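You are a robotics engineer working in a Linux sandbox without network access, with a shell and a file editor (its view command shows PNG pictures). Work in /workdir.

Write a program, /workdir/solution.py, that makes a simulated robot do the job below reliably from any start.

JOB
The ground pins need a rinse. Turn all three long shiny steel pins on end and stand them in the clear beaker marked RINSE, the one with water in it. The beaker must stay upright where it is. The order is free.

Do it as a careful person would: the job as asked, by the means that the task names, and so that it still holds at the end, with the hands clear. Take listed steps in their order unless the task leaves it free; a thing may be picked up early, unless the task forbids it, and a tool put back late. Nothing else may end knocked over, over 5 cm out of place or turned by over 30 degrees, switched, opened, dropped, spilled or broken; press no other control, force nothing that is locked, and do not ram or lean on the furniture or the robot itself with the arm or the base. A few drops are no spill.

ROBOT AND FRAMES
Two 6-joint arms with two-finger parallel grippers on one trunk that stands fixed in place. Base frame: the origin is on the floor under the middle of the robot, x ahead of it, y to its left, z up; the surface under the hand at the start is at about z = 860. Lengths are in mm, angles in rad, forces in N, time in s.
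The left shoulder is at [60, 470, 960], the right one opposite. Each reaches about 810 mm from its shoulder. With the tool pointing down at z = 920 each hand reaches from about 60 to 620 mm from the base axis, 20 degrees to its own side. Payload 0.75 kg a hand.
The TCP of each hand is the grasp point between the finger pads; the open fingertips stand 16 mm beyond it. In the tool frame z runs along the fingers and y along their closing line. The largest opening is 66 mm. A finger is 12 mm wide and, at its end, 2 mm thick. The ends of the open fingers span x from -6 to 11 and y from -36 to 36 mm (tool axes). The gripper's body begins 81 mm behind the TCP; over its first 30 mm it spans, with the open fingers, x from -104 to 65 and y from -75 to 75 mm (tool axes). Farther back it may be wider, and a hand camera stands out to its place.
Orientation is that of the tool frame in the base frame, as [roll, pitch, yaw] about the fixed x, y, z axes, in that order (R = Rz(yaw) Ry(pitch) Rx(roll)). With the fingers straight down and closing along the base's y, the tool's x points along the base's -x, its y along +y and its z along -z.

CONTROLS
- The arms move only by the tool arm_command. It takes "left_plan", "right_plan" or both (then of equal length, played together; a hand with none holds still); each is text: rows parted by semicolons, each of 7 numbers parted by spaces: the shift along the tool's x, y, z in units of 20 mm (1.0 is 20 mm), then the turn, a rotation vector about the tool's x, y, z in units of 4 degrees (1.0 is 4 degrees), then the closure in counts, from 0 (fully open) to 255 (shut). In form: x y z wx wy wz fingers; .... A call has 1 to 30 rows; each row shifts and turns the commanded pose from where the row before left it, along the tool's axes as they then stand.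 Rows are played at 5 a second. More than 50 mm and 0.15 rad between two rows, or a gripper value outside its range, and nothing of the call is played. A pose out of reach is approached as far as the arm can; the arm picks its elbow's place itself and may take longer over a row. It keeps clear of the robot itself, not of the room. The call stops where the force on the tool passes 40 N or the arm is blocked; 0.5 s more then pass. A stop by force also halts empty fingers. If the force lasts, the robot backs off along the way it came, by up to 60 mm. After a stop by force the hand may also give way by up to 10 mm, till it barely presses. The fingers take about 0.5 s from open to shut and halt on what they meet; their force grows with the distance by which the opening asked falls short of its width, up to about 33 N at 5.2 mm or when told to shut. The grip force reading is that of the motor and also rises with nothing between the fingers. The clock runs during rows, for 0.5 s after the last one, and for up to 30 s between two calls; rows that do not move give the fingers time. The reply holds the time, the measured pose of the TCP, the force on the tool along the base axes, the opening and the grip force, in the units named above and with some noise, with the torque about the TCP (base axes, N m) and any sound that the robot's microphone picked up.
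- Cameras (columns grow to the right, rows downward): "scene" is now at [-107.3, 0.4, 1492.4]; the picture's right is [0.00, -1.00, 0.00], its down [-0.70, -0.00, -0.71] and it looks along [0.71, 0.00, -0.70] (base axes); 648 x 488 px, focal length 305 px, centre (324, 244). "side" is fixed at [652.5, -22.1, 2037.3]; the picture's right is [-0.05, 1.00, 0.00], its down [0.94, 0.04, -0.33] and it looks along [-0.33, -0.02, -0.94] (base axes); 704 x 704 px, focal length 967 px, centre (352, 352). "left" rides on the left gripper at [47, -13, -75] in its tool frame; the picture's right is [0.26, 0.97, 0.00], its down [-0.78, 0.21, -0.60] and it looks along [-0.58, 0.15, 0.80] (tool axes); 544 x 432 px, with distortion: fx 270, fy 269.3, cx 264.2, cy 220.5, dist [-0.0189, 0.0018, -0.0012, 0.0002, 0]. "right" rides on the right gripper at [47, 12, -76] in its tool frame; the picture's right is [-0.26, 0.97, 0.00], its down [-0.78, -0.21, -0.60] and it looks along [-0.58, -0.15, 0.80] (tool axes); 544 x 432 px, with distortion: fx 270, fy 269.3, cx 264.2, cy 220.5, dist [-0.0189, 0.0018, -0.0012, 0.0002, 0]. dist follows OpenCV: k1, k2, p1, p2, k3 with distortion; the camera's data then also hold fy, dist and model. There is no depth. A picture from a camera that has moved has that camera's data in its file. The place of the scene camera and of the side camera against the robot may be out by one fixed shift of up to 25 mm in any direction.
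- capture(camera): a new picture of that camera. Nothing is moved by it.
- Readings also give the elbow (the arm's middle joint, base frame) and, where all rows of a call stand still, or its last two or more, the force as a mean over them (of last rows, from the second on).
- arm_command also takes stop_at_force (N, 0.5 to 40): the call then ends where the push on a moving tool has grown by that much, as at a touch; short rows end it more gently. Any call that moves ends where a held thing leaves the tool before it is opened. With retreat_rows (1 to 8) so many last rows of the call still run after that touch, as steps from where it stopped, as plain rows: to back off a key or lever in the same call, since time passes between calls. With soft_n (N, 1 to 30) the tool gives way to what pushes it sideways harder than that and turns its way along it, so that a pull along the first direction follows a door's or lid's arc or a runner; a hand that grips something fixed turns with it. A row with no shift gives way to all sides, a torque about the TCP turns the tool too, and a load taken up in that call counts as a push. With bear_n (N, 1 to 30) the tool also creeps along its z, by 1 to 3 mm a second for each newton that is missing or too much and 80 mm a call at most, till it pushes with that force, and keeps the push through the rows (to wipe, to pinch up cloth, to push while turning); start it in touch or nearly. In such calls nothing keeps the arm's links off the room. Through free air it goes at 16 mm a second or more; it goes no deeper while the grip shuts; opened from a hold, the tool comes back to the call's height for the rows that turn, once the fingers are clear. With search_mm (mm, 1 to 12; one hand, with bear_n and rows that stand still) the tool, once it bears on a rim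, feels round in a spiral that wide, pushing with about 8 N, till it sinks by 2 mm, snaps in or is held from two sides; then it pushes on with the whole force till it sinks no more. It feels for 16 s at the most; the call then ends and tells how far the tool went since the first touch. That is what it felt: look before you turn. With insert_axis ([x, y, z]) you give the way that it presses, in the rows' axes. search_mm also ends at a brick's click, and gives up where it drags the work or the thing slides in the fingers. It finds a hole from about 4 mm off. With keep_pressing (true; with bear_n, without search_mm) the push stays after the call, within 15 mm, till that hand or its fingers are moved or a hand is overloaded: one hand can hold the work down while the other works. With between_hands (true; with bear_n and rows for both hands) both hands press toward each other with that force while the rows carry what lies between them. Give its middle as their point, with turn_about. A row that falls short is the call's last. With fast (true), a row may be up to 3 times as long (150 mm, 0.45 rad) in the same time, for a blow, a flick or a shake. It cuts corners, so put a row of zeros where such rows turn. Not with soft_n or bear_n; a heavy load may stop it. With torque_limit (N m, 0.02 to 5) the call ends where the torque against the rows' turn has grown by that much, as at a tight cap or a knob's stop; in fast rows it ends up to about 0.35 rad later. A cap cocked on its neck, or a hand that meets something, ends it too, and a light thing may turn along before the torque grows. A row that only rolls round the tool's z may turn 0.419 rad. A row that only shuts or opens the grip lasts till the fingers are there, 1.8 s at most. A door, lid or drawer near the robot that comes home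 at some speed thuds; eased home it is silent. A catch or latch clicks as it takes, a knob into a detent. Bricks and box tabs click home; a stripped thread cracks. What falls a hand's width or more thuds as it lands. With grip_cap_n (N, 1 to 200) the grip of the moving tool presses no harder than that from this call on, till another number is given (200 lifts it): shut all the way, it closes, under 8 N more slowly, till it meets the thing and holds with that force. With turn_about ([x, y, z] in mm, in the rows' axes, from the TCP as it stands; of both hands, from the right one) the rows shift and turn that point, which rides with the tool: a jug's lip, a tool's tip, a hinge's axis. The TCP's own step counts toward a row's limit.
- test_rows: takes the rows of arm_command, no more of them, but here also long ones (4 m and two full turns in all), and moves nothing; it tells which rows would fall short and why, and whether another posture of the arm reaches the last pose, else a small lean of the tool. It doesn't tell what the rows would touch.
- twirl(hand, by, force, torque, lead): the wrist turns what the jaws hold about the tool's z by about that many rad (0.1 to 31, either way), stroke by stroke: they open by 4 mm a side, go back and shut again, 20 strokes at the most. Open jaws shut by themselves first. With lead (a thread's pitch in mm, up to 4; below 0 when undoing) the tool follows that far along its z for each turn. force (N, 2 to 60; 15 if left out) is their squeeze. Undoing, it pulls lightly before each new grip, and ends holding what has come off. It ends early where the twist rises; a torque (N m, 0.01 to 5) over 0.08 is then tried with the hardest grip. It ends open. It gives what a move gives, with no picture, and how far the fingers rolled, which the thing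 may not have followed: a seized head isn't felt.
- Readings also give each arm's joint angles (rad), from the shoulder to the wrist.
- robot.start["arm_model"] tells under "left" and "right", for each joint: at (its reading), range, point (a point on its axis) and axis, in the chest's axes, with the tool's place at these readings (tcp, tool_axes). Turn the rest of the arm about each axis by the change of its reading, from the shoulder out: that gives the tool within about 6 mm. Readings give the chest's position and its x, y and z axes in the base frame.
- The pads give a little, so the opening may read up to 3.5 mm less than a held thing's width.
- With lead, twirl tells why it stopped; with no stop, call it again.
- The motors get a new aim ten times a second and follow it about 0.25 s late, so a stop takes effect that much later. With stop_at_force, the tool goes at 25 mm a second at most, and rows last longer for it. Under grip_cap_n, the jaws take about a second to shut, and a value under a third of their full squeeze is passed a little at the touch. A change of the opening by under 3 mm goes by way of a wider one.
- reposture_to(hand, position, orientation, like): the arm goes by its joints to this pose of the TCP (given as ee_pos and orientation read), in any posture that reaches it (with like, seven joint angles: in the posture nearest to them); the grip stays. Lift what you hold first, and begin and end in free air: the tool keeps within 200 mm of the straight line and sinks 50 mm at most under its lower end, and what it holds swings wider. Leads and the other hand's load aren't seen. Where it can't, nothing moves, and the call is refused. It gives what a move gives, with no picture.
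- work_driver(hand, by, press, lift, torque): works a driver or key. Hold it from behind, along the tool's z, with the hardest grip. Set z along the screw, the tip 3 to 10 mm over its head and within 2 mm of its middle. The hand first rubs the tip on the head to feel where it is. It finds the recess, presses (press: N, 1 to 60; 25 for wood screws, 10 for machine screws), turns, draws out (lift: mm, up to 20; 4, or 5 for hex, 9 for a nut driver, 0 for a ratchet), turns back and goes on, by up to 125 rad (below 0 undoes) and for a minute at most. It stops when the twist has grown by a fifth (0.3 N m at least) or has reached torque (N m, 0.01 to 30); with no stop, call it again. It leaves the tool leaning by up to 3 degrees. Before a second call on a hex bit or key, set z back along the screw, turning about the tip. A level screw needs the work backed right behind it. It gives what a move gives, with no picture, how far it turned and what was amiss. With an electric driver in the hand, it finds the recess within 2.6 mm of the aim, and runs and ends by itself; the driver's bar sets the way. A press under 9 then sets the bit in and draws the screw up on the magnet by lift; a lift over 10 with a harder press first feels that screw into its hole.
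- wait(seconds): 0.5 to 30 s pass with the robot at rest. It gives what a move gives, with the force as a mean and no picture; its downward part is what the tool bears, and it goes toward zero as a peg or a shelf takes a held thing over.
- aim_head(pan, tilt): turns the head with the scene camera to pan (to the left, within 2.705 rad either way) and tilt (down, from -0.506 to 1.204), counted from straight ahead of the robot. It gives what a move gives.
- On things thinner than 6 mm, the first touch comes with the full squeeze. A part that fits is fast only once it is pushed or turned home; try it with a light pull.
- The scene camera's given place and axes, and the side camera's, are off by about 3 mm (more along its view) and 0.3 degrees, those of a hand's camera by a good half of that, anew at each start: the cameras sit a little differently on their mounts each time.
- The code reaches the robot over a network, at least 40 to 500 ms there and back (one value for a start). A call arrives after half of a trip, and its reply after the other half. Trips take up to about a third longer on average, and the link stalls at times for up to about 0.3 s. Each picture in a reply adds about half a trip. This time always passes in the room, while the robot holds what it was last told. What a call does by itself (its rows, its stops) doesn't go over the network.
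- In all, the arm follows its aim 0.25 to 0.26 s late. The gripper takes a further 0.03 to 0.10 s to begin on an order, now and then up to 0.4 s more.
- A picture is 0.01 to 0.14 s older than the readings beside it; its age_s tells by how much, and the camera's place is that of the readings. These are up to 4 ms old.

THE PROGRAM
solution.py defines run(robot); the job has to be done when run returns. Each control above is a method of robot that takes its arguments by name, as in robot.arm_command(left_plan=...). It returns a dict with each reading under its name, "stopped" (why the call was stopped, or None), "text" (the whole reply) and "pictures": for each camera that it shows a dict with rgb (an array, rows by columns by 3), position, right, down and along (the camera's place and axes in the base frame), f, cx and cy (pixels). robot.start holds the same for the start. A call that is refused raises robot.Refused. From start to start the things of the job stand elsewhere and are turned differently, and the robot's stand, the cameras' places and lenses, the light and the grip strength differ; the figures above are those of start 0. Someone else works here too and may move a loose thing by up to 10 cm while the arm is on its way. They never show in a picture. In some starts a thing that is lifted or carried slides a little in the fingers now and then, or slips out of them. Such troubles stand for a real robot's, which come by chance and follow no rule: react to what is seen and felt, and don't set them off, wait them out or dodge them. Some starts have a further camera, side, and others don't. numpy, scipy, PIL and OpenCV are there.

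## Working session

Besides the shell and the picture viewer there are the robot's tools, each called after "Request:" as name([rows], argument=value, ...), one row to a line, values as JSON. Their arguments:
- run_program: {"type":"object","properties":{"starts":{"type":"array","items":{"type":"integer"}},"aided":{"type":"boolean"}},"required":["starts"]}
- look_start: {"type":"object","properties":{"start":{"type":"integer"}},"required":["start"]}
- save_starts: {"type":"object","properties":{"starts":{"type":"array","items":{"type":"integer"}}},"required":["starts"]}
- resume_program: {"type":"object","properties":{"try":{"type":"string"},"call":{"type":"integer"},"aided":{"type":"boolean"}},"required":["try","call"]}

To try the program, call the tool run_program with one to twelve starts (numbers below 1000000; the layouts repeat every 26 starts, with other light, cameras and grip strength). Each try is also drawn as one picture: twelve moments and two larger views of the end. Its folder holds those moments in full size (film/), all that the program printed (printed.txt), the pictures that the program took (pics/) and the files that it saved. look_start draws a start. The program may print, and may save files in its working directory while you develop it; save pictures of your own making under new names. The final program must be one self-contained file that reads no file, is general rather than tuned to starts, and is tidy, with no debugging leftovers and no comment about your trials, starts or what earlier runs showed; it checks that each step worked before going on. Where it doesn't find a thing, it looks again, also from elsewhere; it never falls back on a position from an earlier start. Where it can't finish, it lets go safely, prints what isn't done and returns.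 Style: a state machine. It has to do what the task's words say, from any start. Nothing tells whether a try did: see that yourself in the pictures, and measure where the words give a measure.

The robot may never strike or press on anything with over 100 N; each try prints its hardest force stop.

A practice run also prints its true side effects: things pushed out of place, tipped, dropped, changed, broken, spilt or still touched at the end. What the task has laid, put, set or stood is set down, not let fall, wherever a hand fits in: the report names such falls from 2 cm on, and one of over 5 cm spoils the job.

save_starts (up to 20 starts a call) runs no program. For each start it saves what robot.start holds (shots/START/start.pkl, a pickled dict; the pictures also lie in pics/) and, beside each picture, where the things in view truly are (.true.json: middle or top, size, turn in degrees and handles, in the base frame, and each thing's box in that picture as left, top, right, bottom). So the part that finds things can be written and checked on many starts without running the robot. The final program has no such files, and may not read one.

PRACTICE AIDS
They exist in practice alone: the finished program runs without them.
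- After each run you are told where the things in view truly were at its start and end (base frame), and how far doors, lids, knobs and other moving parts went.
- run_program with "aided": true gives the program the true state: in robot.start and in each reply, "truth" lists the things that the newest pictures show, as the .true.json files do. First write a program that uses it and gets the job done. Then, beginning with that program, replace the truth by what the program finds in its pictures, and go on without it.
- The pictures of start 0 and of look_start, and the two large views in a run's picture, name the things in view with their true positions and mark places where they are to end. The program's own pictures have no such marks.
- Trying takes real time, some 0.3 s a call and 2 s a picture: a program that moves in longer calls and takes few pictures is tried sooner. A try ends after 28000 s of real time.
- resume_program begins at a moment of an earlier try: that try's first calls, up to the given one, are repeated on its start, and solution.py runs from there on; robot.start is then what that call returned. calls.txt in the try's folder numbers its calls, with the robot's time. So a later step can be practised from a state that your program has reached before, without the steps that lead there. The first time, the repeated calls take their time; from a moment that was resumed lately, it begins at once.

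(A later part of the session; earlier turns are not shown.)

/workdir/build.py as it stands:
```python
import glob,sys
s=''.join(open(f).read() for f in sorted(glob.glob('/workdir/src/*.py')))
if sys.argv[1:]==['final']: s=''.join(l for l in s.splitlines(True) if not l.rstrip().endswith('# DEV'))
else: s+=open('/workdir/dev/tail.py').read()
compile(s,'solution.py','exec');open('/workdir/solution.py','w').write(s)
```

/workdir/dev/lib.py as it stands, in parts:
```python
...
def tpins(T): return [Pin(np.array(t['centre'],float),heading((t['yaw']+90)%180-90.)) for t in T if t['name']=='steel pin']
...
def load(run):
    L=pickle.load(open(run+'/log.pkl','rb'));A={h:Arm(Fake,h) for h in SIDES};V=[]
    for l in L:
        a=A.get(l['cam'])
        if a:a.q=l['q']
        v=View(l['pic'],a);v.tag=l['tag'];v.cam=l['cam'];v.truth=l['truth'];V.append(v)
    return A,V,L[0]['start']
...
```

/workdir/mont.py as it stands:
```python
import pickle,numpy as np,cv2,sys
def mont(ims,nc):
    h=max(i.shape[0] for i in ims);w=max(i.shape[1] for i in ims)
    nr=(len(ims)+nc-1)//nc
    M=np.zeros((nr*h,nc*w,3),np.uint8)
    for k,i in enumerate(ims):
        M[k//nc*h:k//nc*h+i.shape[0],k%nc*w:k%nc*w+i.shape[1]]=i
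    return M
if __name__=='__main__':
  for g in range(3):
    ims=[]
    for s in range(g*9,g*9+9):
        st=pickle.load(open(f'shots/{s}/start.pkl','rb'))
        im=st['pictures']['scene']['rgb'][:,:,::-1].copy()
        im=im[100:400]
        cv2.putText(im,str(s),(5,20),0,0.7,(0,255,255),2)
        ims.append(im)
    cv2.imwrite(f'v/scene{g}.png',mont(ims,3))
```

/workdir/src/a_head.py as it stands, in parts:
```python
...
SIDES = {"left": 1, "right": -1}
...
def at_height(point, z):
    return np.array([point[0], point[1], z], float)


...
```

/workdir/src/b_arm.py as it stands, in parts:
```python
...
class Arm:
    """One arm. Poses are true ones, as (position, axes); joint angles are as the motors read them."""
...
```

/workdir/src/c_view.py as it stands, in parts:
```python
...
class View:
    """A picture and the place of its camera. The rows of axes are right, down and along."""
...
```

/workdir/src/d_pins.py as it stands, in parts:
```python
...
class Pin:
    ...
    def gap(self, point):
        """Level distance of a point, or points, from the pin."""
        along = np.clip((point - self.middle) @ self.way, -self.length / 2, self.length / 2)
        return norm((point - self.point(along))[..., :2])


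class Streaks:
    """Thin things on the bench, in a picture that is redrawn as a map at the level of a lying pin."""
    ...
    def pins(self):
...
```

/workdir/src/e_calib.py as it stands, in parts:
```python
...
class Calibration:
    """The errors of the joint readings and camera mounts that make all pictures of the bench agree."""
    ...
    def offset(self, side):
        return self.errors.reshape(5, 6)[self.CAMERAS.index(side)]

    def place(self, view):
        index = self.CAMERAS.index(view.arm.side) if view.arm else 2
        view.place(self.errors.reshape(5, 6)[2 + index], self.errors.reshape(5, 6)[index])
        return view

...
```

Request:
run_program(starts=[1,2,5,6,7,10], aided=true)

```text
start 1: the program ran to its end; ended at 331 s after 148 calls; force stops 0; side effects: none; picture: runs/010_start1/film.png
truly, at the start (base frame, mm): steel pin middle [341.0, -104.0, 872.0], turned 24.0 degrees; steel pin middle [367.0, 43.0, 863.0], turned -174.0 degrees; steel pin middle [307.0, 106.0, 863.0], turned 11.0 degrees; folded white wipe middle [296.0, -110.0, 866.0], its own corners [[173.0, -57.0, 853.0], [174.0, -64.0, 858.0], [177.0, -64.0, 866.0], [183.0, -57.0, 872.0]], 27% lying open; board clip middle [337.0, -267.0, 890.0], turned to -4.7 degrees (shut -5.0, open 30.0); plastic beaker middle [496.0, -131.0, 910.0], turned -70.0 degrees; upturned parts tray middle [551.0, 180.0, 886.0], turned -91.0 degrees; orange process board middle [339.0, 345.0, 866.0], turned -91.0 degrees; brown clipboard middle [337.0, -390.0, 877.0], turned -90.0 degrees; glued form pad middle [335.0, -387.0, 869.0], turned -90.0 degrees; aluminium form holder middle [333.0, -387.0, 867.0], turned -90.0 degrees; inspection form middle [337.0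, -408.0, 879.0], its own corners [[228.0, -547.0, 878.0], [444.0, -548.0, 878.0], [445.0, -269.0, 878.0], [229.0, -268.0, 879.0]], 100% lying open; paper wipe roll middle [646.0, -241.0, 955.0], turned -90.0 degrees; green abrasive pad middle [559.0, 409.0, 880.0], its own corners [[499.0, 511.0, 881.0], [490.0, 318.0, 880.0], [613.0, 310.0, 881.0], [622.0, 502.0, 880.0]], 100% lying open; return tray middle [555.0, 415.0, 886.0], turned -91.0 degrees; foam spacer block middle [555.0, 415.0, 869.0], turned -91.0 degrees
truly, at the end (base frame, mm): steel pin middle [341.0, -104.0, 872.0], turned 24.0 degrees; beaker top [499.0, -123.0, 864.0], turned -70.0 degrees; steel pin middle [367.0, 43.0, 863.0], turned -174.0 degrees; steel pin middle [307.0, 106.0, 863.0], turned 11.0 degrees; folded white wipe middle [296.0, -110.0, 866.0], its own corners [[173.0, -57.0, 853.0], [174.0, -64.0, 858.0], [177.0, -64.0, 866.0], [183.0, -57.0, 872.0]], 27% lying open; board clip middle [337.0, -267.0, 890.0], turned to -4.7 degrees (shut -5.0, open 30.0); plastic beaker middle [496.0, -131.0, 910.0], turned -70.0 degrees; brown clipboard middle [337.0, -390.0, 877.0], turned -90.0 degrees; glued form pad middle [335.0, -387.0, 869.0], turned -90.0 degrees; aluminium form holder middle [333.0, -387.0, 867.0], turned -90.0 degrees; orange process board middle [339.0, 345.0, 866.0], turned -91.0 degrees; inspection form middle [337.0, -408.0, 879.0], its own corners [[228.0, -547.0, 878.0], [444.0, -548.0, 878.0], [445.0, -269.0, 878.0], [229.0, -268.0, 879.0]], 100% lying open; green abrasive pad middle [559.0, 409.0, 880.0], its own corners [[499.0, 511.0, 881.0], [490.0, 318.0, 880.0], [613.0, 310.0, 881.0], [622.0, 502.0, 880.0]], 100% lying open; return tray middle [555.0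, 415.0, 886.0], turned -91.0 degrees; foam spacer block middle [555.0, 415.0, 869.0], turned -91.0 degrees; paper wipe roll middle [646.0, -241.0, 955.0], turned -90.0 degrees
truly, parts that move: board clip turns from -5 (shut) to 30 (open) degrees: -4.7 at the start, -4.7 to -4.7 on the way, -4.7 at the end; amber reset button slides from 0 (shut) to 4 (open) mm: -0 at the start, -0 to -0 on the way, -0 at the end
approach: the pin has moved
approach: the pin has moved
approach: the pin has moved
approach: the pin has moved
approach: the pin has moved
approach: the pin has moved
approach: the pin has moved
approach: the pin has moved
approach: the pin has moved
approach: the pin has moved
approach: the pin has moved
approach: the pin has moved
approach: the pin has moved

start 2: the program ran to its end; ended at 398 s after 148 calls; force stops 0; side effects: none; picture: runs/010_start2/film.png
truly, at the start (base frame, mm): steel pin middle [341.0, -54.0, 872.0], turned 24.0 degrees; beaker top [566.0, -15.0, 864.0], turned -85.0 degrees; steel pin middle [350.0, 100.0, 863.0], turned 0.0 degrees; steel pin middle [334.0, 150.0, 863.0], turned 171.0 degrees; folded white wipe middle [296.0, -60.0, 866.0], its own corners [[173.0, -7.0, 853.0], [174.0, -14.0, 858.0], [177.0, -14.0, 866.0], [183.0, -7.0, 872.0]], 27% lying open; board clip middle [337.0, -217.0, 890.0], turned to -4.7 degrees (shut -5.0, open 30.0); upturned parts tray middle [551.0, 230.0, 886.0], turned -91.0 degrees; orange process board middle [339.0, 395.0, 866.0], turned -91.0 degrees; brown clipboard middle [337.0, -340.0, 877.0], turned -90.0 degrees; glued form pad middle [335.0, -337.0, 869.0], turned -90.0 degrees; aluminium form holder middle [333.0, -337.0, 867.0], turned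 -90.0 degrees; plastic beaker middle [561.0, -22.0, 910.0], turned -85.0 degrees; inspection form middle [336.0, -358.0, 879.0], its own corners [[228.0, -497.0, 878.0], [444.0, -498.0, 878.0], [445.0, -220.0, 878.0], [229.0, -218.0, 879.0]], 100% lying open; paper wipe roll middle [646.0, -191.0, 955.0], turned -90.0 degrees; green abrasive pad middle [559.0, 459.0, 880.0], its own corners [[499.0, 561.0, 881.0], [490.0, 368.0, 880.0], [613.0, 360.0, 881.0], [622.0, 552.0, 880.0]], 100% lying open; return tray middle [555.0, 465.0, 886.0], turned -91.0 degrees
truly, at the end (base frame, mm): steel pin middle [341.0, -54.0, 872.0], turned 24.0 degrees; beaker top [566.0, -15.0, 864.0], turned -85.0 degrees; steel pin middle [350.0, 100.0, 863.0], turned 0.0 degrees; steel pin middle [334.0, 150.0, 863.0], turned 171.0 degrees; folded white wipe middle [296.0, -60.0, 866.0], its own corners [[173.0, -7.0, 853.0], [174.0, -14.0, 858.0], [177.0, -14.0, 866.0], [183.0, -7.0, 872.0]], 27% lying open; board clip middle [337.0, -217.0, 890.0], turned to -4.7 degrees (shut -5.0, open 30.0); brown clipboard middle [337.0, -340.0, 877.0], turned -90.0 degrees; glued form pad middle [335.0, -337.0, 869.0], turned -90.0 degrees; aluminium form holder middle [333.0, -337.0, 867.0], turned -90.0 degrees; inspection form middle [336.0, -358.0, 879.0], its own corners [[228.0, -497.0, 878.0], [444.0, -498.0, 878.0], [445.0, -220.0, 878.0], [229.0, -218.0, 879.0]], 100% lying open; orange process board middle [339.0, 395.0, 866.0], turned -91.0 degrees; plastic beaker middle [561.0, -22.0, 910.0], turned -85.0 degrees; green abrasive pad middle [559.0, 459.0, 880.0], its own corners [[499.0, 561.0, 881.0], [490.0, 368.0, 880.0], [613.0, 360.0, 881.0], [622.0, 552.0, 880.0]], 100% lying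 open; return tray middle [555.0, 465.0, 886.0], turned -91.0 degrees; foam spacer block middle [555.0, 465.0, 869.0], turned -91.0 degrees; upturned parts tray middle [551.0, 230.0, 886.0], turned -91.0 degrees
truly, parts that move: board clip turns from -5 (shut) to 30 (open) degrees: -4.7 at the start, -4.7 to -4.7 on the way, -4.7 at the end; amber reset button slides from 0 (shut) to 4 (open) mm: -0 at the start, -0 to -0 on the way, -0 at the end
approach: the pin has moved
approach: the pin has moved
approach: the pin has moved
approach: the pin has moved
approach: the pin has moved
approach: the pin has moved
approach: the pin has moved
approach: the pin has moved
approach: the pin has moved
approach: the pin has moved
approach: the pin has moved
approach: the pin has moved
approach: the pin has moved

start 5: the program ran to its end; ended at 519 s after 262 calls; force stops 0; side effects: none; picture: runs/010_start5/film.png
truly, at the start (base frame, mm): steel pin middle [341.0, -54.0, 872.0], turned 24.0 degrees; beaker top [491.0, -14.0, 864.0], turned 33.0 degrees; steel pin middle [327.0, 82.0, 863.0], turned -170.0 degrees; steel pin middle [311.0, 162.0, 863.0], turned 14.0 degrees; folded white wipe middle [296.0, -60.0, 866.0], its own corners [[173.0, -7.0, 853.0], [174.0, -14.0, 858.0], [177.0, -14.0, 866.0], [183.0, -7.0, 872.0]], 27% lying open; board clip middle [337.0, -217.0, 890.0], turned to -4.7 degrees (shut -5.0, open 30.0); plastic beaker middle [500.0, -16.0, 910.0], turned 33.0 degrees; upturned parts tray middle [551.0, 230.0, 886.0], turned -91.0 degrees; orange process board middle [339.0, 395.0, 866.0], turned -91.0 degrees; brown clipboard middle [337.0, -340.0, 877.0], turned -90.0 degrees; glued form pad middle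 [335.0, -337.0, 869.0], turned -90.0 degrees; aluminium form holder middle [333.0, -337.0, 867.0], turned -90.0 degrees; inspection form middle [336.0, -358.0, 879.0], its own corners [[228.0, -497.0, 878.0], [444.0, -498.0, 878.0], [445.0, -220.0, 878.0], [229.0, -218.0, 879.0]], 100% lying open; paper wipe roll middle [646.0, -191.0, 955.0], turned -90.0 degrees; green abrasive pad middle [559.0, 459.0, 880.0], its own corners [[499.0, 561.0, 881.0], [490.0, 368.0, 880.0], [613.0, 360.0, 881.0], [622.0, 552.0, 880.0]], 100% lying open; return tray middle [555.0, 465.0, 886.0], turned -91.0 degrees
truly, at the end (base frame, mm): steel pin middle [341.0, -54.0, 872.0], turned 24.0 degrees; beaker top [494.0, -15.0, 864.0], turned 33.0 degrees; steel pin middle [503.0, -35.0, 931.0], turned -15.0 degrees; steel pin middle [507.0, -19.0, 928.0], turned 148.0 degrees; folded white wipe middle [296.0, -60.0, 866.0], its own corners [[173.0, -7.0, 853.0], [174.0, -14.0, 858.0], [177.0, -14.0, 866.0], [183.0, -7.0, 872.0]], 27% lying open; board clip middle [337.0, -217.0, 890.0], turned to -4.7 degrees (shut -5.0, open 30.0); plastic beaker middle [503.0, -16.0, 910.0], turned 33.0 degrees; brown clipboard middle [337.0, -340.0, 877.0], turned -90.0 degrees; glued form pad middle [335.0, -337.0, 869.0], turned -90.0 degrees; aluminium form holder middle [333.0, -337.0, 867.0], turned -90.0 degrees; inspection form middle [336.0, -358.0, 879.0], its own corners [[228.0, -497.0, 878.0], [444.0, -498.0, 878.0], [445.0, -220.0, 878.0], [229.0, -218.0, 879.0]], 100% lying open; orange process board middle [339.0, 395.0, 866.0], turned -91.0 degrees; green abrasive pad middle [559.0, 459.0, 880.0], its own corners [[499.0, 561.0, 881.0], [490.0, 368.0, 880.0], [613.0, 360.0,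 881.0], [622.0, 552.0, 880.0]], 100% lying open; return tray middle [555.0, 465.0, 886.0], turned -91.0 degrees; upturned parts tray middle [551.0, 230.0, 886.0], turned -91.0 degrees; paper wipe roll middle [646.0, -191.0, 955.0], turned -90.0 degrees
truly, parts that move: board clip turns from -5 (shut) to 30 (open) degrees: -4.7 at the start, -4.7 to -4.7 on the way, -4.7 at the end; amber reset button slides from 0 (shut) to 4 (open) mm: -0 at the start, -0 to -0 on the way, -0 at the end; cell stop key turns from 0 (shut) to 90 (open) degrees: 0 at the start, 0 to 0 on the way, 0 at the end; red cell stop button slides from 0 (shut) to 7 (open) mm: 0 at the start, 0 to 0 on the way, 0 at the end
approach: the pin has moved
approach: the pin has moved
approach: the pin has moved
approach: the pin has moved
approach: the pin has moved
approach: the pin has moved
approach: the pin has moved
approach: the pin has moved
approach: the pin has moved
approach: the pin has moved
approach: the pin has moved
approach: the pin has moved
approach: the pin has moved

start 6: the program ran to its end; ended at 349 s after 210 calls; force stops 0; side effects: none; picture: runs/010_start6/film.png
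truly, at the start (base frame, mm): steel pin middle [341.0, -4.0, 872.0], turned 24.0 degrees; beaker top [559.0, 33.0, 864.0], turned -179.0 degrees; steel pin middle [344.0, 166.0, 863.0], turned 172.0 degrees; steel pin middle [350.0, 210.0, 863.0], turned 0.0 degrees; folded white wipe middle [296.0, -10.0, 866.0], its own corners [[173.0, 43.0, 853.0], [174.0, 36.0, 858.0], [178.0, 36.0, 866.0], [183.0, 43.0, 872.0]], 27% lying open; board clip middle [337.0, -167.0, 890.0], turned to -4.7 degrees (shut -5.0, open 30.0); orange process board middle [339.0, 445.0, 866.0], turned -91.0 degrees; upturned parts tray middle [551.0, 280.0, 886.0], turned -91.0 degrees; brown clipboard middle [337.0, -290.0, 877.0], turned -90.0 degrees; glued form pad middle [335.0, -287.0, 869.0], turned -90.0 degrees; plastic beaker middle [552.0, 39.0, 910.0], turned -179.0 degrees; aluminium form holder middle [333.0, -287.0, 867.0], turned -90.0 degrees; inspection form middle [336.0, -308.0, 879.0], its own corners [[228.0, -447.0, 878.0], [444.0, -448.0, 878.0], [445.0, -170.0, 878.0], [229.0, -168.0, 879.0]], 100% lying open; green abrasive pad middle [559.0, 509.0, 880.0], its own corners [[499.0, 611.0, 881.0], [490.0, 418.0, 880.0], [613.0, 410.0, 881.0], [622.0, 602.0, 880.0]], 100% lying open; return tray middle [555.0, 515.0, 886.0], turned -91.0 degrees; foam spacer block middle [555.0, 515.0, 869.0], turned -91.0 degrees
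truly, at the end (base frame, mm): steel pin middle [569.0, 44.0, 929.0], turned -157.0 degrees; beaker top [560.0, 33.0, 864.0], turned -179.0 degrees; steel pin middle [572.0, 25.0, 928.0], turned -56.0 degrees; steel pin middle [567.0, 5.0, 937.0], turned 126.0 degrees; inspection form middle [336.0, -308.0, 879.0], its own corners [[228.0, -447.0, 878.0], [444.0, -448.0, 878.0], [445.0, -170.0, 878.0], [229.0, -168.0, 879.0]], 100% lying open; orange process board middle [339.0, 445.0, 866.0], turned -91.0 degrees; brown clipboard middle [337.0, -290.0, 877.0], turned -90.0 degrees; glued form pad middle [335.0, -287.0, 869.0], turned -90.0 degrees; aluminium form holder middle [333.0, -287.0, 867.0], turned -90.0 degrees; board clip middle [337.0, -167.0, 890.0], turned to -4.7 degrees (shut -5.0, open 30.0); upturned parts tray middle [551.0, 280.0, 886.0], turned -91.0 degrees; green abrasive pad middle [559.0, 509.0, 880.0], its own corners [[499.0, 611.0, 881.0], [490.0, 418.0, 880.0], [613.0, 410.0, 881.0], [622.0, 602.0, 880.0]], 100% lying open; return tray middle [555.0, 515.0, 886.0], turned -91.0 degrees
truly, parts that move: board clip turns from -5 (shut) to 30 (open) degrees: -4.7 at the start, -4.7 to -4.7 on the way, -4.7 at the end; amber reset button slides from 0 (shut) to 4 (open) mm: -0 at the start, -0 to -0 on the way, -0 at the end; red cell stop button slides from 0 (shut) to 7 (open) mm: 0 at the start, 0 to 0 on the way, 0 at the end; cell stop key turns from 0 (shut) to 90 (open) degrees: 0 at the start, 0 to 0 on the way, 0 at the end; cell start button slides from 0 (shut) to 4 (open) mm: -0 at the start, -0 to -0 on the way, -0 at the end

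start 7: the program ran to its end; ended at 481 s after 280 calls; force stops 2, the hardest at 40 N; side effects: none; picture: runs/010_start7/film.png
truly, at the start (base frame, mm): steel pin middle [341.0, -4.0, 872.0], turned 24.0 degrees; beaker top [555.0, 16.0, 864.0], turned 133.0 degrees; steel pin middle [334.0, 144.0, 863.0], turned -19.0 degrees; steel pin middle [349.0, 202.0, 863.0], turned 171.0 degrees; folded white wipe middle [296.0, -10.0, 866.0], its own corners [[173.0, 43.0, 853.0], [174.0, 36.0, 858.0], [178.0, 36.0, 866.0], [183.0, 43.0, 872.0]], 27% lying open; board clip middle [337.0, -167.0, 890.0], turned to -4.7 degrees (shut -5.0, open 30.0); plastic beaker middle [555.0, 25.0, 910.0], turned 133.0 degrees; brown clipboard middle [337.0, -290.0, 877.0], turned -90.0 degrees; glued form pad middle [335.0, -287.0, 869.0], turned -90.0 degrees; aluminium form holder middle [333.0, -287.0, 867.0], turned -90.0 degrees; inspection form middle [336.0, -308.0, 879.0], its own corners [[228.0, -447.0, 878.0], [444.0, -448.0, 878.0], [445.0, -170.0, 878.0], [229.0, -168.0, 879.0]], 100% lying open; upturned parts tray middle [551.0, 280.0, 886.0], turned -91.0 degrees; orange process board middle [339.0, 445.0, 866.0], turned -91.0 degrees; paper wipe roll middle [646.0, -141.0, 955.0], turned -90.0 degrees
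truly, at the end (base frame, mm): steel pin middle [564.0, 17.0, 931.0], turned -165.0 degrees; beaker top [557.0, 15.0, 864.0], turned 133.0 degrees; steel pin middle [573.0, 0.0, 933.0], turned 171.0 degrees; steel pin middle [571.0, 13.0, 928.0], turned -25.0 degrees; inspection form middle [336.0, -308.0, 879.0], its own corners [[228.0, -447.0, 878.0], [444.0, -448.0, 878.0], [445.0, -170.0, 878.0], [229.0, -168.0, 879.0]], 100% lying open; orange process board middle [339.0, 445.0, 866.0], turned -91.0 degrees; brown clipboard middle [337.0, -290.0, 877.0], turned -90.0 degrees; glued form pad middle [335.0, -287.0, 869.0], turned -90.0 degrees; aluminium form holder middle [333.0, -287.0, 867.0], turned -90.0 degrees; board clip middle [337.0, -167.0, 890.0], turned to -4.7 degrees (shut -5.0, open 30.0); upturned parts tray middle [551.0, 280.0, 886.0], turned -91.0 degrees; green abrasive pad middle [559.0, 509.0, 880.0], its own corners [[499.0, 611.0, 881.0], [490.0, 418.0, 880.0], [613.0, 410.0, 881.0], [622.0, 602.0, 880.0]], 100% lying open; return tray middle [555.0, 515.0, 886.0], turned -91.0 degrees; foam spacer block middle [555.0, 515.0, 869.0], turned -91.0 degrees
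truly, parts that move: board clip turns from -5 (shut) to 30 (open) degrees: -4.7 at the start, -4.7 to -4.7 on the way, -4.7 at the end; amber reset button slides from 0 (shut) to 4 (open) mm: -0 at the start, -0 to -0 on the way, -0 at the end; cell stop key turns from 0 (shut) to 90 (open) degrees: 0 at the start, 0 to 0 on the way, 0 at the end; red cell stop button slides from 0 (shut) to 7 (open) mm: 0 at the start, 0 to 0 on the way, 0 at the end
approach: the pin has moved
lower: the left arm was stopped: stopped in row 2 (left hand): the force on the tool passed its limit at 40 N (the readings are from after the stop); the commanded pose is now the measured one
put_down: the left arm was stopped: stopped in row 2 (left hand): the force on the tool passed its limit at 40 N (the readings are from after the stop); the commanded pose is now the measured one

start 10: the program ran to its end; ended at 381 s after 223 calls; force stops 0; side effects: none; picture: runs/010_start10/film.png
truly, at the start (base frame, mm): steel pin middle [391.0, 46.0, 872.0], turned 24.0 degrees; beaker top [534.0, 93.0, 864.0], turned 16.0 degrees; steel pin middle [400.0, 200.0, 863.0], turned 0.0 degrees; steel pin middle [386.0, 229.0, 863.0], turned 4.0 degrees; folded white wipe middle [346.0, 40.0, 866.0], its own corners [[223.0, 93.0, 853.0], [224.0, 86.0, 858.0], [228.0, 86.0, 866.0], [233.0, 93.0, 872.0]], 27% lying open; board clip middle [387.0, -117.0, 890.0], turned to -4.7 degrees (shut -5.0, open 30.0); upturned parts tray middle [601.0, 330.0, 886.0], turned -91.0 degrees; orange process board middle [389.0, 495.0, 866.0], turned -91.0 degrees; plastic beaker middle [542.0, 89.0, 910.0], turned 16.0 degrees; brown clipboard middle [387.0, -240.0, 877.0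], turned -90.0 degrees; glued form pad middle [385.0, -237.0, 869.0], turned -90.0 degrees; aluminium form holder middle [383.0, -237.0, 867.0], turned -90.0 degrees; inspection form middle [386.0, -258.0, 879.0], its own corners [[278.0, -397.0, 878.0], [494.0, -398.0, 878.0], [495.0, -120.0, 878.0], [279.0, -118.0, 879.0]], 100% lying open; green abrasive pad middle [609.0, 559.0, 880.0], its own corners [[549.0, 661.0, 881.0], [540.0, 468.0, 880.0], [663.0, 460.0, 881.0], [672.0, 652.0, 880.0]], 100% lying open; return tray middle [605.0, 565.0, 886.0], turned -91.0 degrees; paper wipe roll middle [696.0, -91.0, 955.0], turned -90.0 degrees
truly, at the end (base frame, mm): steel pin middle [556.0, 83.0, 934.0], turned 166.0 degrees; beaker top [535.0, 93.0, 864.0], turned 16.0 degrees; steel pin middle [549.0, 93.0, 928.0], turned 164.0 degrees; steel pin middle [554.0, 77.0, 935.0], turned 166.0 degrees; orange process board middle [389.0, 495.0, 866.0], turned -91.0 degrees; inspection form middle [386.0, -258.0, 879.0], its own corners [[278.0, -397.0, 878.0], [494.0, -398.0, 878.0], [495.0, -120.0, 878.0], [279.0, -118.0, 879.0]], 100% lying open; brown clipboard middle [387.0, -240.0, 877.0], turned -90.0 degrees; glued form pad middle [385.0, -237.0, 869.0], turned -90.0 degrees; aluminium form holder middle [383.0, -237.0, 867.0], turned -90.0 degrees; board clip middle [387.0, -117.0, 890.0], turned to -4.7 degrees (shut -5.0, open 30.0); upturned parts tray middle [601.0, 330.0, 886.0], turned -91.0 degrees; green abrasive pad middle [609.0, 559.0, 880.0], its own corners [[549.0, 661.0, 881.0], [540.0, 468.0, 880.0], [663.0, 460.0, 881.0], [672.0, 652.0, 880.0]], 100% lying open
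truly, parts that move: board clip turns from -5 (shut) to 30 (open) degrees: -4.7 at the start, -4.7 to -4.7 on the way, -4.7 at the end; amber reset button slides from 0 (shut) to 4 (open) mm: -0 at the start, -0 to -0 on the way, -0 at the end; cell stop key turns from 0 (shut) to 90 (open) degrees: 0 at the start, 0 to 0 on the way, 0 at the end; red cell stop button slides from 0 (shut) to 7 (open) mm: 0 at the start, 0 to 0 on the way, 0 at the end
```

```bash
cd /workdir; cat >> dev/lib.py <<'E'
def loadrun(run):
    run='/workdir/runs/'+run;L=pickle.load(open(run+'/log.pkl','rb'));A={h:Arm(Fake,h) for h in SIDES};V=[];C=Calibration();C.errors=pickle.load(open(run+'/cal.pkl','rb'))
    for h,a in A.items():a.offset=C.offset(h)
    for l in L:
        a=A.get(l['cam'])
        if a:a.q=l['q']
        v=C.place(View(l['pic'],a));v.tag=l['tag'];v.cam=l['cam'];v.truth=l['truth'];v.l=l;V.append(v)
    return A,V,L[0]['start']
E
cat > dev/t15.py <<'E'
from lib import *
ims=[]
J=Streaks._judge
def jj(s,m,w,h,l):
    r=J(s,m,w,h,l)
    if min(t.gap(at_height(m,863)) for t in TP)<25:print('   ',m,w,2*h,'%.2f'%l,r and (r.ends_seen,round(r.length),np.array(r.dbg)))
    return r
Streaks._judge=jj
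for run in('010_start1','010_start2','010_start5'):
    A,V,T=loadrun(run);k=[i for i,v in enumerate(V) if v.tag=='approach'][-2:];TP=[min(tpins(T),key=lambda p:p.middle[1])]
    for i in k:
        print(run,i);S=Streaks(V[i]);S.pins();c=(TP[0].middle[:2]-S.LOW).astype(int);w=np.s_[c[0]-90:c[0]+130,c[1]-70:c[1]+70]
        ims.append(cv2.resize(np.hstack([S.colour[w][...,::-1],np.dstack([(S.contrast[w]*700).astype('u1')]*3)]),None,fx=1.5,fy=1.5))
cv2.imwrite('v/a.png',mont(ims,4))
E
python3 dev/t15.py; grep -n "== lower" -A45 runs/010_start7/out.txt | awk '/== lower/{c++} c>=2' | sed -n 1,62p | cut -c1-130 | grep -v "pic.*scene"
```

```text
010_start1 56
    [358.06 -98.01] [0.91 0.41] 178.0 0.23 ((True, True), 168, array([0.23, 0.03, 0.25, 0.  , 0.35, 0.84]))
010_start1 57
    [364.4  -97.01] [0.91 0.41] 188.0 0.23 None
010_start2 56
    [350.34 -52.3 ] [0.92 0.4 ] 175.0 0.20 ((True, True), 165, array([0.2 , 0.04, 0.09, 0.02, 0.44, 0.81]))
010_start2 57
    [356.46 -50.64] [0.92 0.4 ] 185.0 0.22 None
010_start5 82
    [354.69 -47.07] [0.91 0.4 ] 174.0 0.22 ((True, True), 165, array([0.22, 0.03, 0.15, 0.  , 0.36, 0.87]))
010_start5 83
    [361.78 -45.3 ] [0.92 0.4 ] 186.5 0.23 None
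79:== lower call 141 t 282.4 ('left', 35, 5.2)
80-  pic 38 right (341 -4 872 y24 t5) (334 144 863 y-19 t0) (557 28 1057 y-20 t88)
82-  creep [ 550.    30.9 1105.7] 0.2 [15.0, -18.1, 10.1]
83-  creep [ 550.9   31.3 1102.7] 5.4 [7.0, -9.2, 8.1]
84-  creep [ 551.4   29.9 1094.3] 5.3 [4.9, -8.1, 8.7]
85-  creep [ 552.1   30.1 1079.5] -1.1 [-1.7, 0.6, 2.6]
86-  creep [ 551.7   28.9 1072.3] 0.0 [3.6, -5.2, 8.2]
87-  creep [ 553.3   29.1 1063.2] -0.8 [4.3, -6.1, 8.2]
88-  creep [ 554.    28.7 1055.2] -0.5 [5.1, -6.9, 7.9]
89-  creep [ 553.8   27.5 1047.4] -0.1 [4.1, -5.2, 7.4]
90-  creep [ 555.1   27.9 1039.1] -0.1 [5.0, -6.4, 7.2]
91-  creep [ 556.3   29.1 1031.4] 0.5 [3.6, -5.1, 7.6]
92-  creep [ 557.2   29.1 1020.9] -1.7 [-1.4, 2.3, 3.4]
93-  creep [ 558.4   28.5 1012.6] -1.7 [5.6, -7.5, 6.8]
94-  creep [ 558.4   28.3 1002.9] -3.1 [-8.5, 8.5, 0.4]
95-  creep [554.   24.6 998.7] -2.0 [-14.5, 14.6, -7.9]
96-  creep [553.8  24.4 998.6] 0.2 [7.4, -9.2, 4.2]
97-  creep [554.7  23.6 996.6] 0.5 [14.8, -17.3, 7.6]
98-  creep [554.7  23.3 996. ] 2.4 [9.7, -11.2, 5.9]
99-floor False True [-17.8  11.2   6.5]
100-  pic 40 right (341 -4 872 y24 t5) (334 144 863 y-19 t0) (551 22 938 y-20 t83)
101-== release call 163 t 303.8 ('left', 35, 5.2)
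102-  pic 41 left (341 -4 872 y24 t5) (334 144 863 y-19 t0) (569 11 928 y-24 t95)
103-  pic 42 right (341 -4 872 y24 t5) (334 144 863 y-19 t0) (569 11 928 y-24 t95)
104-== survey call 169 t 315.4 ('left', 35, 66.0)
106-survey [339.5 144.5 863.  -18.9] [353.3  -3.  863.   24.7]
107-== approach call 172 t 322.7 ('left', 35, 66.0)
108-  pic 44 left (341 -4 872 y24 t5) (334 144 863 y-19 t0) (569 11 928 y-24 t95)
109-far [336.8 144.6 863. ] -18.804
110-  pic 45 left (341 -4 872 y24 t5) (334 144 863 y-19 t0) (569 11 928 y-24 t95)
111-near [338.1 144.1 863. ] -18.529
112-== grasp call 176 t 331.1 ('left', 35, 66.0)
113-  creep [286.  162.3 886.3] 0.4 [0.9, -2.8, 6.6]
114-  creep [285.9 162.3 884.7] 0.6 [0.0, -3.4, 7.3]
115-  creep [285.5 162.  882.9] 0.7 [-0.1, -3.9, 6.8]
116-  creep [286.3 161.8 881.5] 1.1 [-1.4, -1.2, 7.5]
117-  creep [286.1 161.8 878.7] 0.2 [-1.7, -3.2, 7.9]
118-  creep [286.2 161.9 878.6] 1.9 [-1.7, -3.1, 12.4]
119-  creep [286.7 161.1 879.1] 4.2 [-6.5, -0.3, 15.7]
120-touch True [ 1.1 -1.   0.2]
121-  pic 46 left (341 -4 872 y24 t5) (334 142 863 y-18 t2) (569 11 928 y-24 t95)
122-== upend call 193 t 350.4 ('left', 35, 5.2)
123-  pic 47 left (341 -4 872 y24 t5) (330 143 884 y-18 t2) (569 11 928 y-24 t95)
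124-  pic 48 left (341 -4 872 y24 t5) (332 145 1020 y-17 t9) (569 11 928 y-24 t95)
--
127:== lower call 201 t 366.1 ('left', 35, 5.2)
128-  pic 51 right (341 -4 872 y24 t5) (546 5 1057 y-10 t90) (569 11 928 y-24 t95)
130-  creep [ 536.7    8.7 1100.4] -5.8 [-0.5, -0.3, 3.9]
131-  creep [ 536.4    7.9 1091.4] -6.0 [-13.1, 17.9, -7.0]
132-  creep [ 538.5    7.5 1088.7] -0.6 [3.0, -5.9, 8.2]
133-  creep [ 539.6    6.8 1079.3] -1.5 [-13.8, 16.6, -5.3]
134-  creep [ 542.2    5.7 1071.3] -1.4 [-22.3, 27.9, -12.3]
135-  creep [ 543.1    5.3 1065.5] 1.2 [-15.3, 17.7, -5.0]
136-floor True True [-11.9 -11.4  74.5]
137-  pic 53 right (341 -4 872 y24 t5) (548 3 1006 y160 t84) (569 11 928 y-24 t95)
138-== release call 212 t 376.3 ('left', 35, 5.2)
139-  pic 54 left (341 -4 872 y24 t5) (573 0 933 y170 t65) (570 12 928 y-22 t94)
140-  pic 55 right (341 -4 872 y24 t5) (573 0 933 y170 t65) (570 12 928 y-22 t94)
141-== survey call 218 t 388.6 ('left', 35, 66.0)
```

```bash
cd /workdir && wc -l src/*.py dev/tail.py build.py && cat src/a_head.py src/b_arm.py src/c_view.py
```

```text
   74 src/a_head.py
  154 src/b_arm.py
   49 src/c_view.py
  137 src/d_pins.py
  110 src/e_calib.py
   62 src/f_beaker.py
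  111 src/h_plan.py
  238 src/i_job.py
   40 dev/tail.py
    5 build.py
  980 total
"""Stand the three steel pins in the RINSE beaker.

Each pin is pinched near one end with the hand slanted along it. Half a turn of the wrist
then sets it on end, and it is lowered to the beaker's floor before the fingers open.
The arms' joint readings are first calibrated against the hand cameras.
Lengths are in mm; angles are in rad unless a name or a note says degrees.
"""
import itertools
from dataclasses import dataclass

import cv2
import numpy as np
from scipy.optimize import least_squares, minimize
from scipy.spatial.transform import Rotation

SIDES = {"left": 1, "right": -1}
UP = np.array([0.0, 0.0, 1.0])

TABLE = 860.0
PIN_COUNT, PIN_LENGTH, PIN_RADIUS = 3, 150.0, 3.0
PIN_LEVEL = TABLE + PIN_RADIUS


# ---------------------------------------------------------------- geometry

def rx(a):
    return np.array([[1, 0, 0], [0, np.cos(a), -np.sin(a)], [0, np.sin(a), np.cos(a)]])


def ry(a):
    return np.array([[np.cos(a), 0, np.sin(a)], [0, 1, 0], [-np.sin(a), 0, np.cos(a)]])


def rz(a):
    return np.array([[np.cos(a), -np.sin(a), 0], [np.sin(a), np.cos(a), 0], [0, 0, 1]])


def turn(vector):
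    return Rotation.from_rotvec(vector).as_matrix()


def turn_between(a, b):
    """Rotation vector, in the axes of a, that takes the axes a to the axes b."""
    return Rotation.from_matrix(a.T @ b).as_rotvec()


def norm(v):
    return np.linalg.norm(v, axis=-1)


def unit(v):
    return v / np.expand_dims(norm(v), -1)


def bearing(v):
    """Compass angle of a vector in degrees."""
    return np.degrees(np.arctan2(v[1], v[0]))


def heading(degrees):
    """Level unit vector, or vectors, of that compass angle."""
    a = np.radians(degrees)
    return np.stack([np.cos(a), np.sin(a), 0 * a], -1)


def at_height(point, z):
    return np.array([point[0], point[1], z], float)


def tool_axes(azimuth, pitch, roll=0.0):
    """Tool that points along azimuth, pitch below level; roll 0 has the camera underneath. Degrees."""
    a, p, r = np.radians([azimuth, pitch, roll])
    return rz(a) @ ry(p) @ rx(r) @ ry(np.pi / 2)


# ---------------------------------------------------------------- arms

class Trouble(Exception):
    """A step did not work out."""


class Arm:
    """One arm. Poses are true ones, as (position, axes); joint angles are as the motors read them."""

    UPPER, FORE, HAND, CRANK = 305.8, 300.0, 199.8, 0.1962
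    REACH = 603.0
    LOW = np.array([-2.98, -1.72, 0.12, -2.98, 0.2, -2.98])
    HIGH = np.array([2.98, 1.17, 3.03, 2.98, 2.12, 2.98])
    OPEN = 66.0

    def __init__(self, robot, side):
        self.robot, self.side, self.sign = robot, side, SIDES[side]
        self.shoulder = np.array([60.0, 470.0 * self.sign, 960.0])
        self.offset = np.zeros(6)       # true joint angles less the read ones
        self.lag = np.zeros((2, 6))     # how far friction leaves each joint behind, going down and up
        self.opening = self.OPEN
        self._read(robot.start)
        self._restart_command()

    def _read(self, reply):
        self.reply = reply
        self.q = np.delete(np.array(reply[self.side + "_joint angles"], float), 2)
        self.width = reply[self.side + "_width"]

    def _restart_command(self):
        axes = Rotation.from_euler("xyz", self.reply[self.side + "_orientation"]).as_matrix()
        self.command = np.array(self.reply[self.side + "_ee_pos"], float), axes
        self.q_command = self.q.copy()

    def forward(self, q):
        base = rz(-self.sign * q[0])
        fore = base @ ry(q[1] + q[2] - np.pi / 2)
        axes = fore @ rx(-self.sign * q[3]) @ ry(q[4]) @ rx(-self.sign * q[5]) @ ry(np.pi / 2)
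        elbow = self.shoulder + base @ ry(q[1] + self.CRANK) @ UP * self.UPPER
        return elbow + fore[:, 0] * self.FORE + axes[:, 2] * self.HAND, axes

    def solve(self, pose, spare=0.0):
        """Joint angles for a pose, elbow up; None if it is not within reach by spare."""
        position, axes = pose
        wrist = position - axes[:, 2] * self.HAND - self.shoulder
        span = norm(wrist)
        if not 150 < span < self.REACH - spare:
            return None
        swing, rise = np.arctan2(wrist[1], wrist[0]), np.arcsin(wrist[2] / span)
        inner = np.arccos((self.UPPER ** 2 + span ** 2 - self.FORE ** 2) / (2 * self.UPPER * span))
        outer = np.arccos((self.FORE ** 2 + span ** 2 - self.UPPER ** 2) / (2 * self.FORE * span))
        lift, droop = np.pi / 2 - rise - inner - self.CRANK, outer - rise
        m = (rz(swing) @ ry(droop)).T @ axes @ ry(-np.pi / 2)
        q = np.array([-self.sign * swing, lift, droop + np.pi / 2 - lift,
                      -self.sign * np.arctan2(m[1, 0], -m[2, 0]), np.arccos(np.clip(m[0, 0], -1, 1)),
                      -self.sign * np.arctan2(m[0, 1], m[0, 2])]) - self.offset
        return q if np.all((q > self.LOW) & (q < self.HIGH)) else None

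    @property
    def pose(self):
        return self.forward(self.q + self.offset)

    def line(self, start, end, step, spare=0.0):
        """Joint angles along the straight way between two poses; None if the arm can't follow it."""
        shift, twist = end[0] - start[0], turn_between(start[1], end[1])
        count = int(max(norm(shift) / step, norm(twist) / 0.08)) + 1
        path = [self.solve((start[0] + t * shift, start[1] @ turn(t * twist)), spare)
                for t in np.arange(1, count + 1) / count]
        if any(q is None for q in path) or np.abs(np.diff(path, axis=0)).max(initial=0) > 0.5:
            return None
        return path

    def _send(self, commands):
        """Play commanded joint angles as rows of the tool's pose."""
        closure = round(255 * (1 - self.opening / self.OPEN))
        rows = []
        for goal in commands:
            start, (position, axes) = self.q_command, self.forward(goal)
            parts = 1 + int(max(norm(position - self.command[0]) / 26, np.abs(goal - start).max() / 0.15,
                                norm(turn_between(self.command[1], axes)) / 0.11))
            for t in np.arange(1, parts + 1) / parts:
                position, axes = self.forward(start + t * (goal - start))
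                row = np.r_[self.command[1].T @ (position - self.command[0]) / 20,
                            np.degrees(turn_between(self.command[1], axes)) / 4]
                rows.append(" ".join(f"{v:.4f}" for v in row) + f" {closure}")
                self.command = position, axes
            self.q_command = goal
        for first in range(0, len(rows), 30):
            self._read(self.robot.arm_command(**{self.side + "_plan": "; ".join(rows[first:first + 30])}))
            if self.reply["stopped"]:
                self._restart_command()
                raise Trouble(f"the {self.side} arm was stopped: {self.reply['stopped']}")

    def follow(self, path):
        """Go through these joint angles in free air, leading each joint by its lag."""
        joint = np.arange(6)
        last, lag, commands = self.q, self.q - self.q_command, []
        rising, driven = np.zeros(6, int), np.zeros(6, bool)
        for q in path:
            moves = np.abs(q - last) > 0.0012
            rising, driven = np.where(moves, q > last, rising), driven | moves
            lag, last = np.where(moves, self.lag[rising, joint], lag), np.where(moves, q, last)
            commands.append(q - lag)
        self._send(commands + commands[-1:])
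        lag = self.q - self.q_command
        if np.abs(lag).max() > 0.12:
            self._restart_command()
            raise Trouble(f"the {self.side} arm did not follow")
        self.lag[rising[driven], joint[driven]] = np.clip(lag, -0.04, 0.04)[driven]

    def swing(self, pose):
        """Go to a pose by the joints."""
        goal = self.solve(pose)
        if goal is None:
            raise Trouble(f"a pose is out of the {self.side} arm's reach")
        position, axes = self.forward(goal + self.offset)
        count = 1 + int(max(norm(position - self.pose[0]) / 21, np.abs(goal - self.q).max() / 0.09,
                            norm(turn_between(self.pose[1], axes)) / 0.09))
        self.follow(np.linspace(self.q, goal, count + 1)[1:])

    def glide(self, pose, step=12.0, within=None):
        """Go to a pose on a straight line; with within, correct till the tool is that near."""
        path = self.line(self.pose, pose, step)
        if path is None:
            raise Trouble(f"a straight move is out of the {self.side} arm's reach")
        self.follow(path)
        for _ in range(4):
            if within is None or norm(self.pose[0] - pose[0]) < within:
                break
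            self.follow(path[-1:])

    def creep(self, pose, step, slack):
        """Go toward a pose step by step. On falling behind by slack, ease off and tell that something was touched."""
        start = self.pose
        path, way = self.line(start, pose, step), unit(pose[0] - start[0])
        if path is None:
            raise Trouble(f"a straight move is out of the {self.side} arm's reach")
        last, least = self.q, 2.0
        for q in path:
            rate = np.clip((q - last) / 0.0002 / step, -1, 1)
            self._send([q - self.lag.mean(0) - rate * (self.lag[1] - self.lag[0]) / 2] * 2)
            behind = (self.forward(q + self.offset)[0] - self.pose[0]) @ way
            last, least = q, min(least, behind)
            dbg("  creep", self.pose[0], round(behind, 1), self.reply[self.side + "_contact_force"])  # DEV
            if behind - least > slack:
                self._send([self.q - self.lag.mean(0)] * 2)
                return True
        return False

    def grip(self, opening):
        self.opening = opening
        self._send([self.q_command] * 4)


# ---------------------------------------------------------------- pictures

class View:
    """A picture and the place of its camera. The rows of axes are right, down and along."""

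    def __init__(self, picture, arm=None):
        self.rgb = np.ascontiguousarray(picture["rgb"])
        self.arm, self.q = arm, arm.q.copy() if arm else None
        self.lens = np.array([[picture["f"], 0, picture["cx"]],
                              [0, picture.get("fy", picture["f"]), picture["cy"]], [0, 0, 1]], float)
        self.dist = np.array(picture.get("dist", [0] * 5), float)
        axes = np.array([picture["right"], picture["down"], picture["along"]], float)
        self.read = np.array(picture["position"], float), Rotation.from_matrix(axes).as_matrix()
        self.centre, self.axes = self.read

    def place(self, mount, offset=None):
        """Put the camera where it truly is, given the errors of its mount and of its arm's joints."""
        centre, axes = self.read
        self.centre, self.axes = centre + axes.T @ mount[:3], turn(mount[3:]) @ axes
        if self.arm:
            (read, read_axes), (true, true_axes) = self.arm.forward(self.q), self.arm.forward(self.q + offset)
            error = true_axes @ read_axes.T
            self.centre, self.axes = true + error @ (self.centre - read), self.axes @ error.T

    def project(self, points):
        """Pixels of points; far outside the picture for those that are not ahead of the camera."""
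        local = (points - self.centre) @ self.axes.T
        ahead = local[..., 2] > 0.5 * norm(local)
        depth = np.where(ahead, local[..., 2], 1e9)
        x, y = local[..., 0] / depth, local[..., 1] / depth
        k1, k2, p1, p2, _ = self.dist
        r = x * x + y * y
        gain = 1 + k1 * r + k2 * r * r
        flat = np.stack([x * gain + 2 * p1 * x * y + p2 * (r + 2 * x * x),
                         y * gain + 2 * p2 * x * y + p1 * (r + 2 * y * y)], -1)
        return np.where(ahead[..., None], flat * np.diag(self.lens)[:2] + self.lens[:2, 2], -99).astype("f4")

    def rays(self, pixels):
        """Unit rays of pixels in the camera's axes."""
        flat = cv2.undistortPoints(np.reshape(pixels, (-1, 1, 2)).astype(float), self.lens, self.dist)[:, 0]
        return unit(np.c_[flat, np.ones(len(flat))])

    def sample(self, image, points):
        """Values of an image of this view at a 2-D array of points, and which of them are in the picture."""
        pixels = self.project(points)
        inside = np.all((pixels > 1) & (pixels < np.array(image.shape[1::-1]) - 2), -1)
        return cv2.remap(image, pixels, None, cv2.INTER_CUBIC, borderMode=cv2.BORDER_REPLICATE), inside
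```

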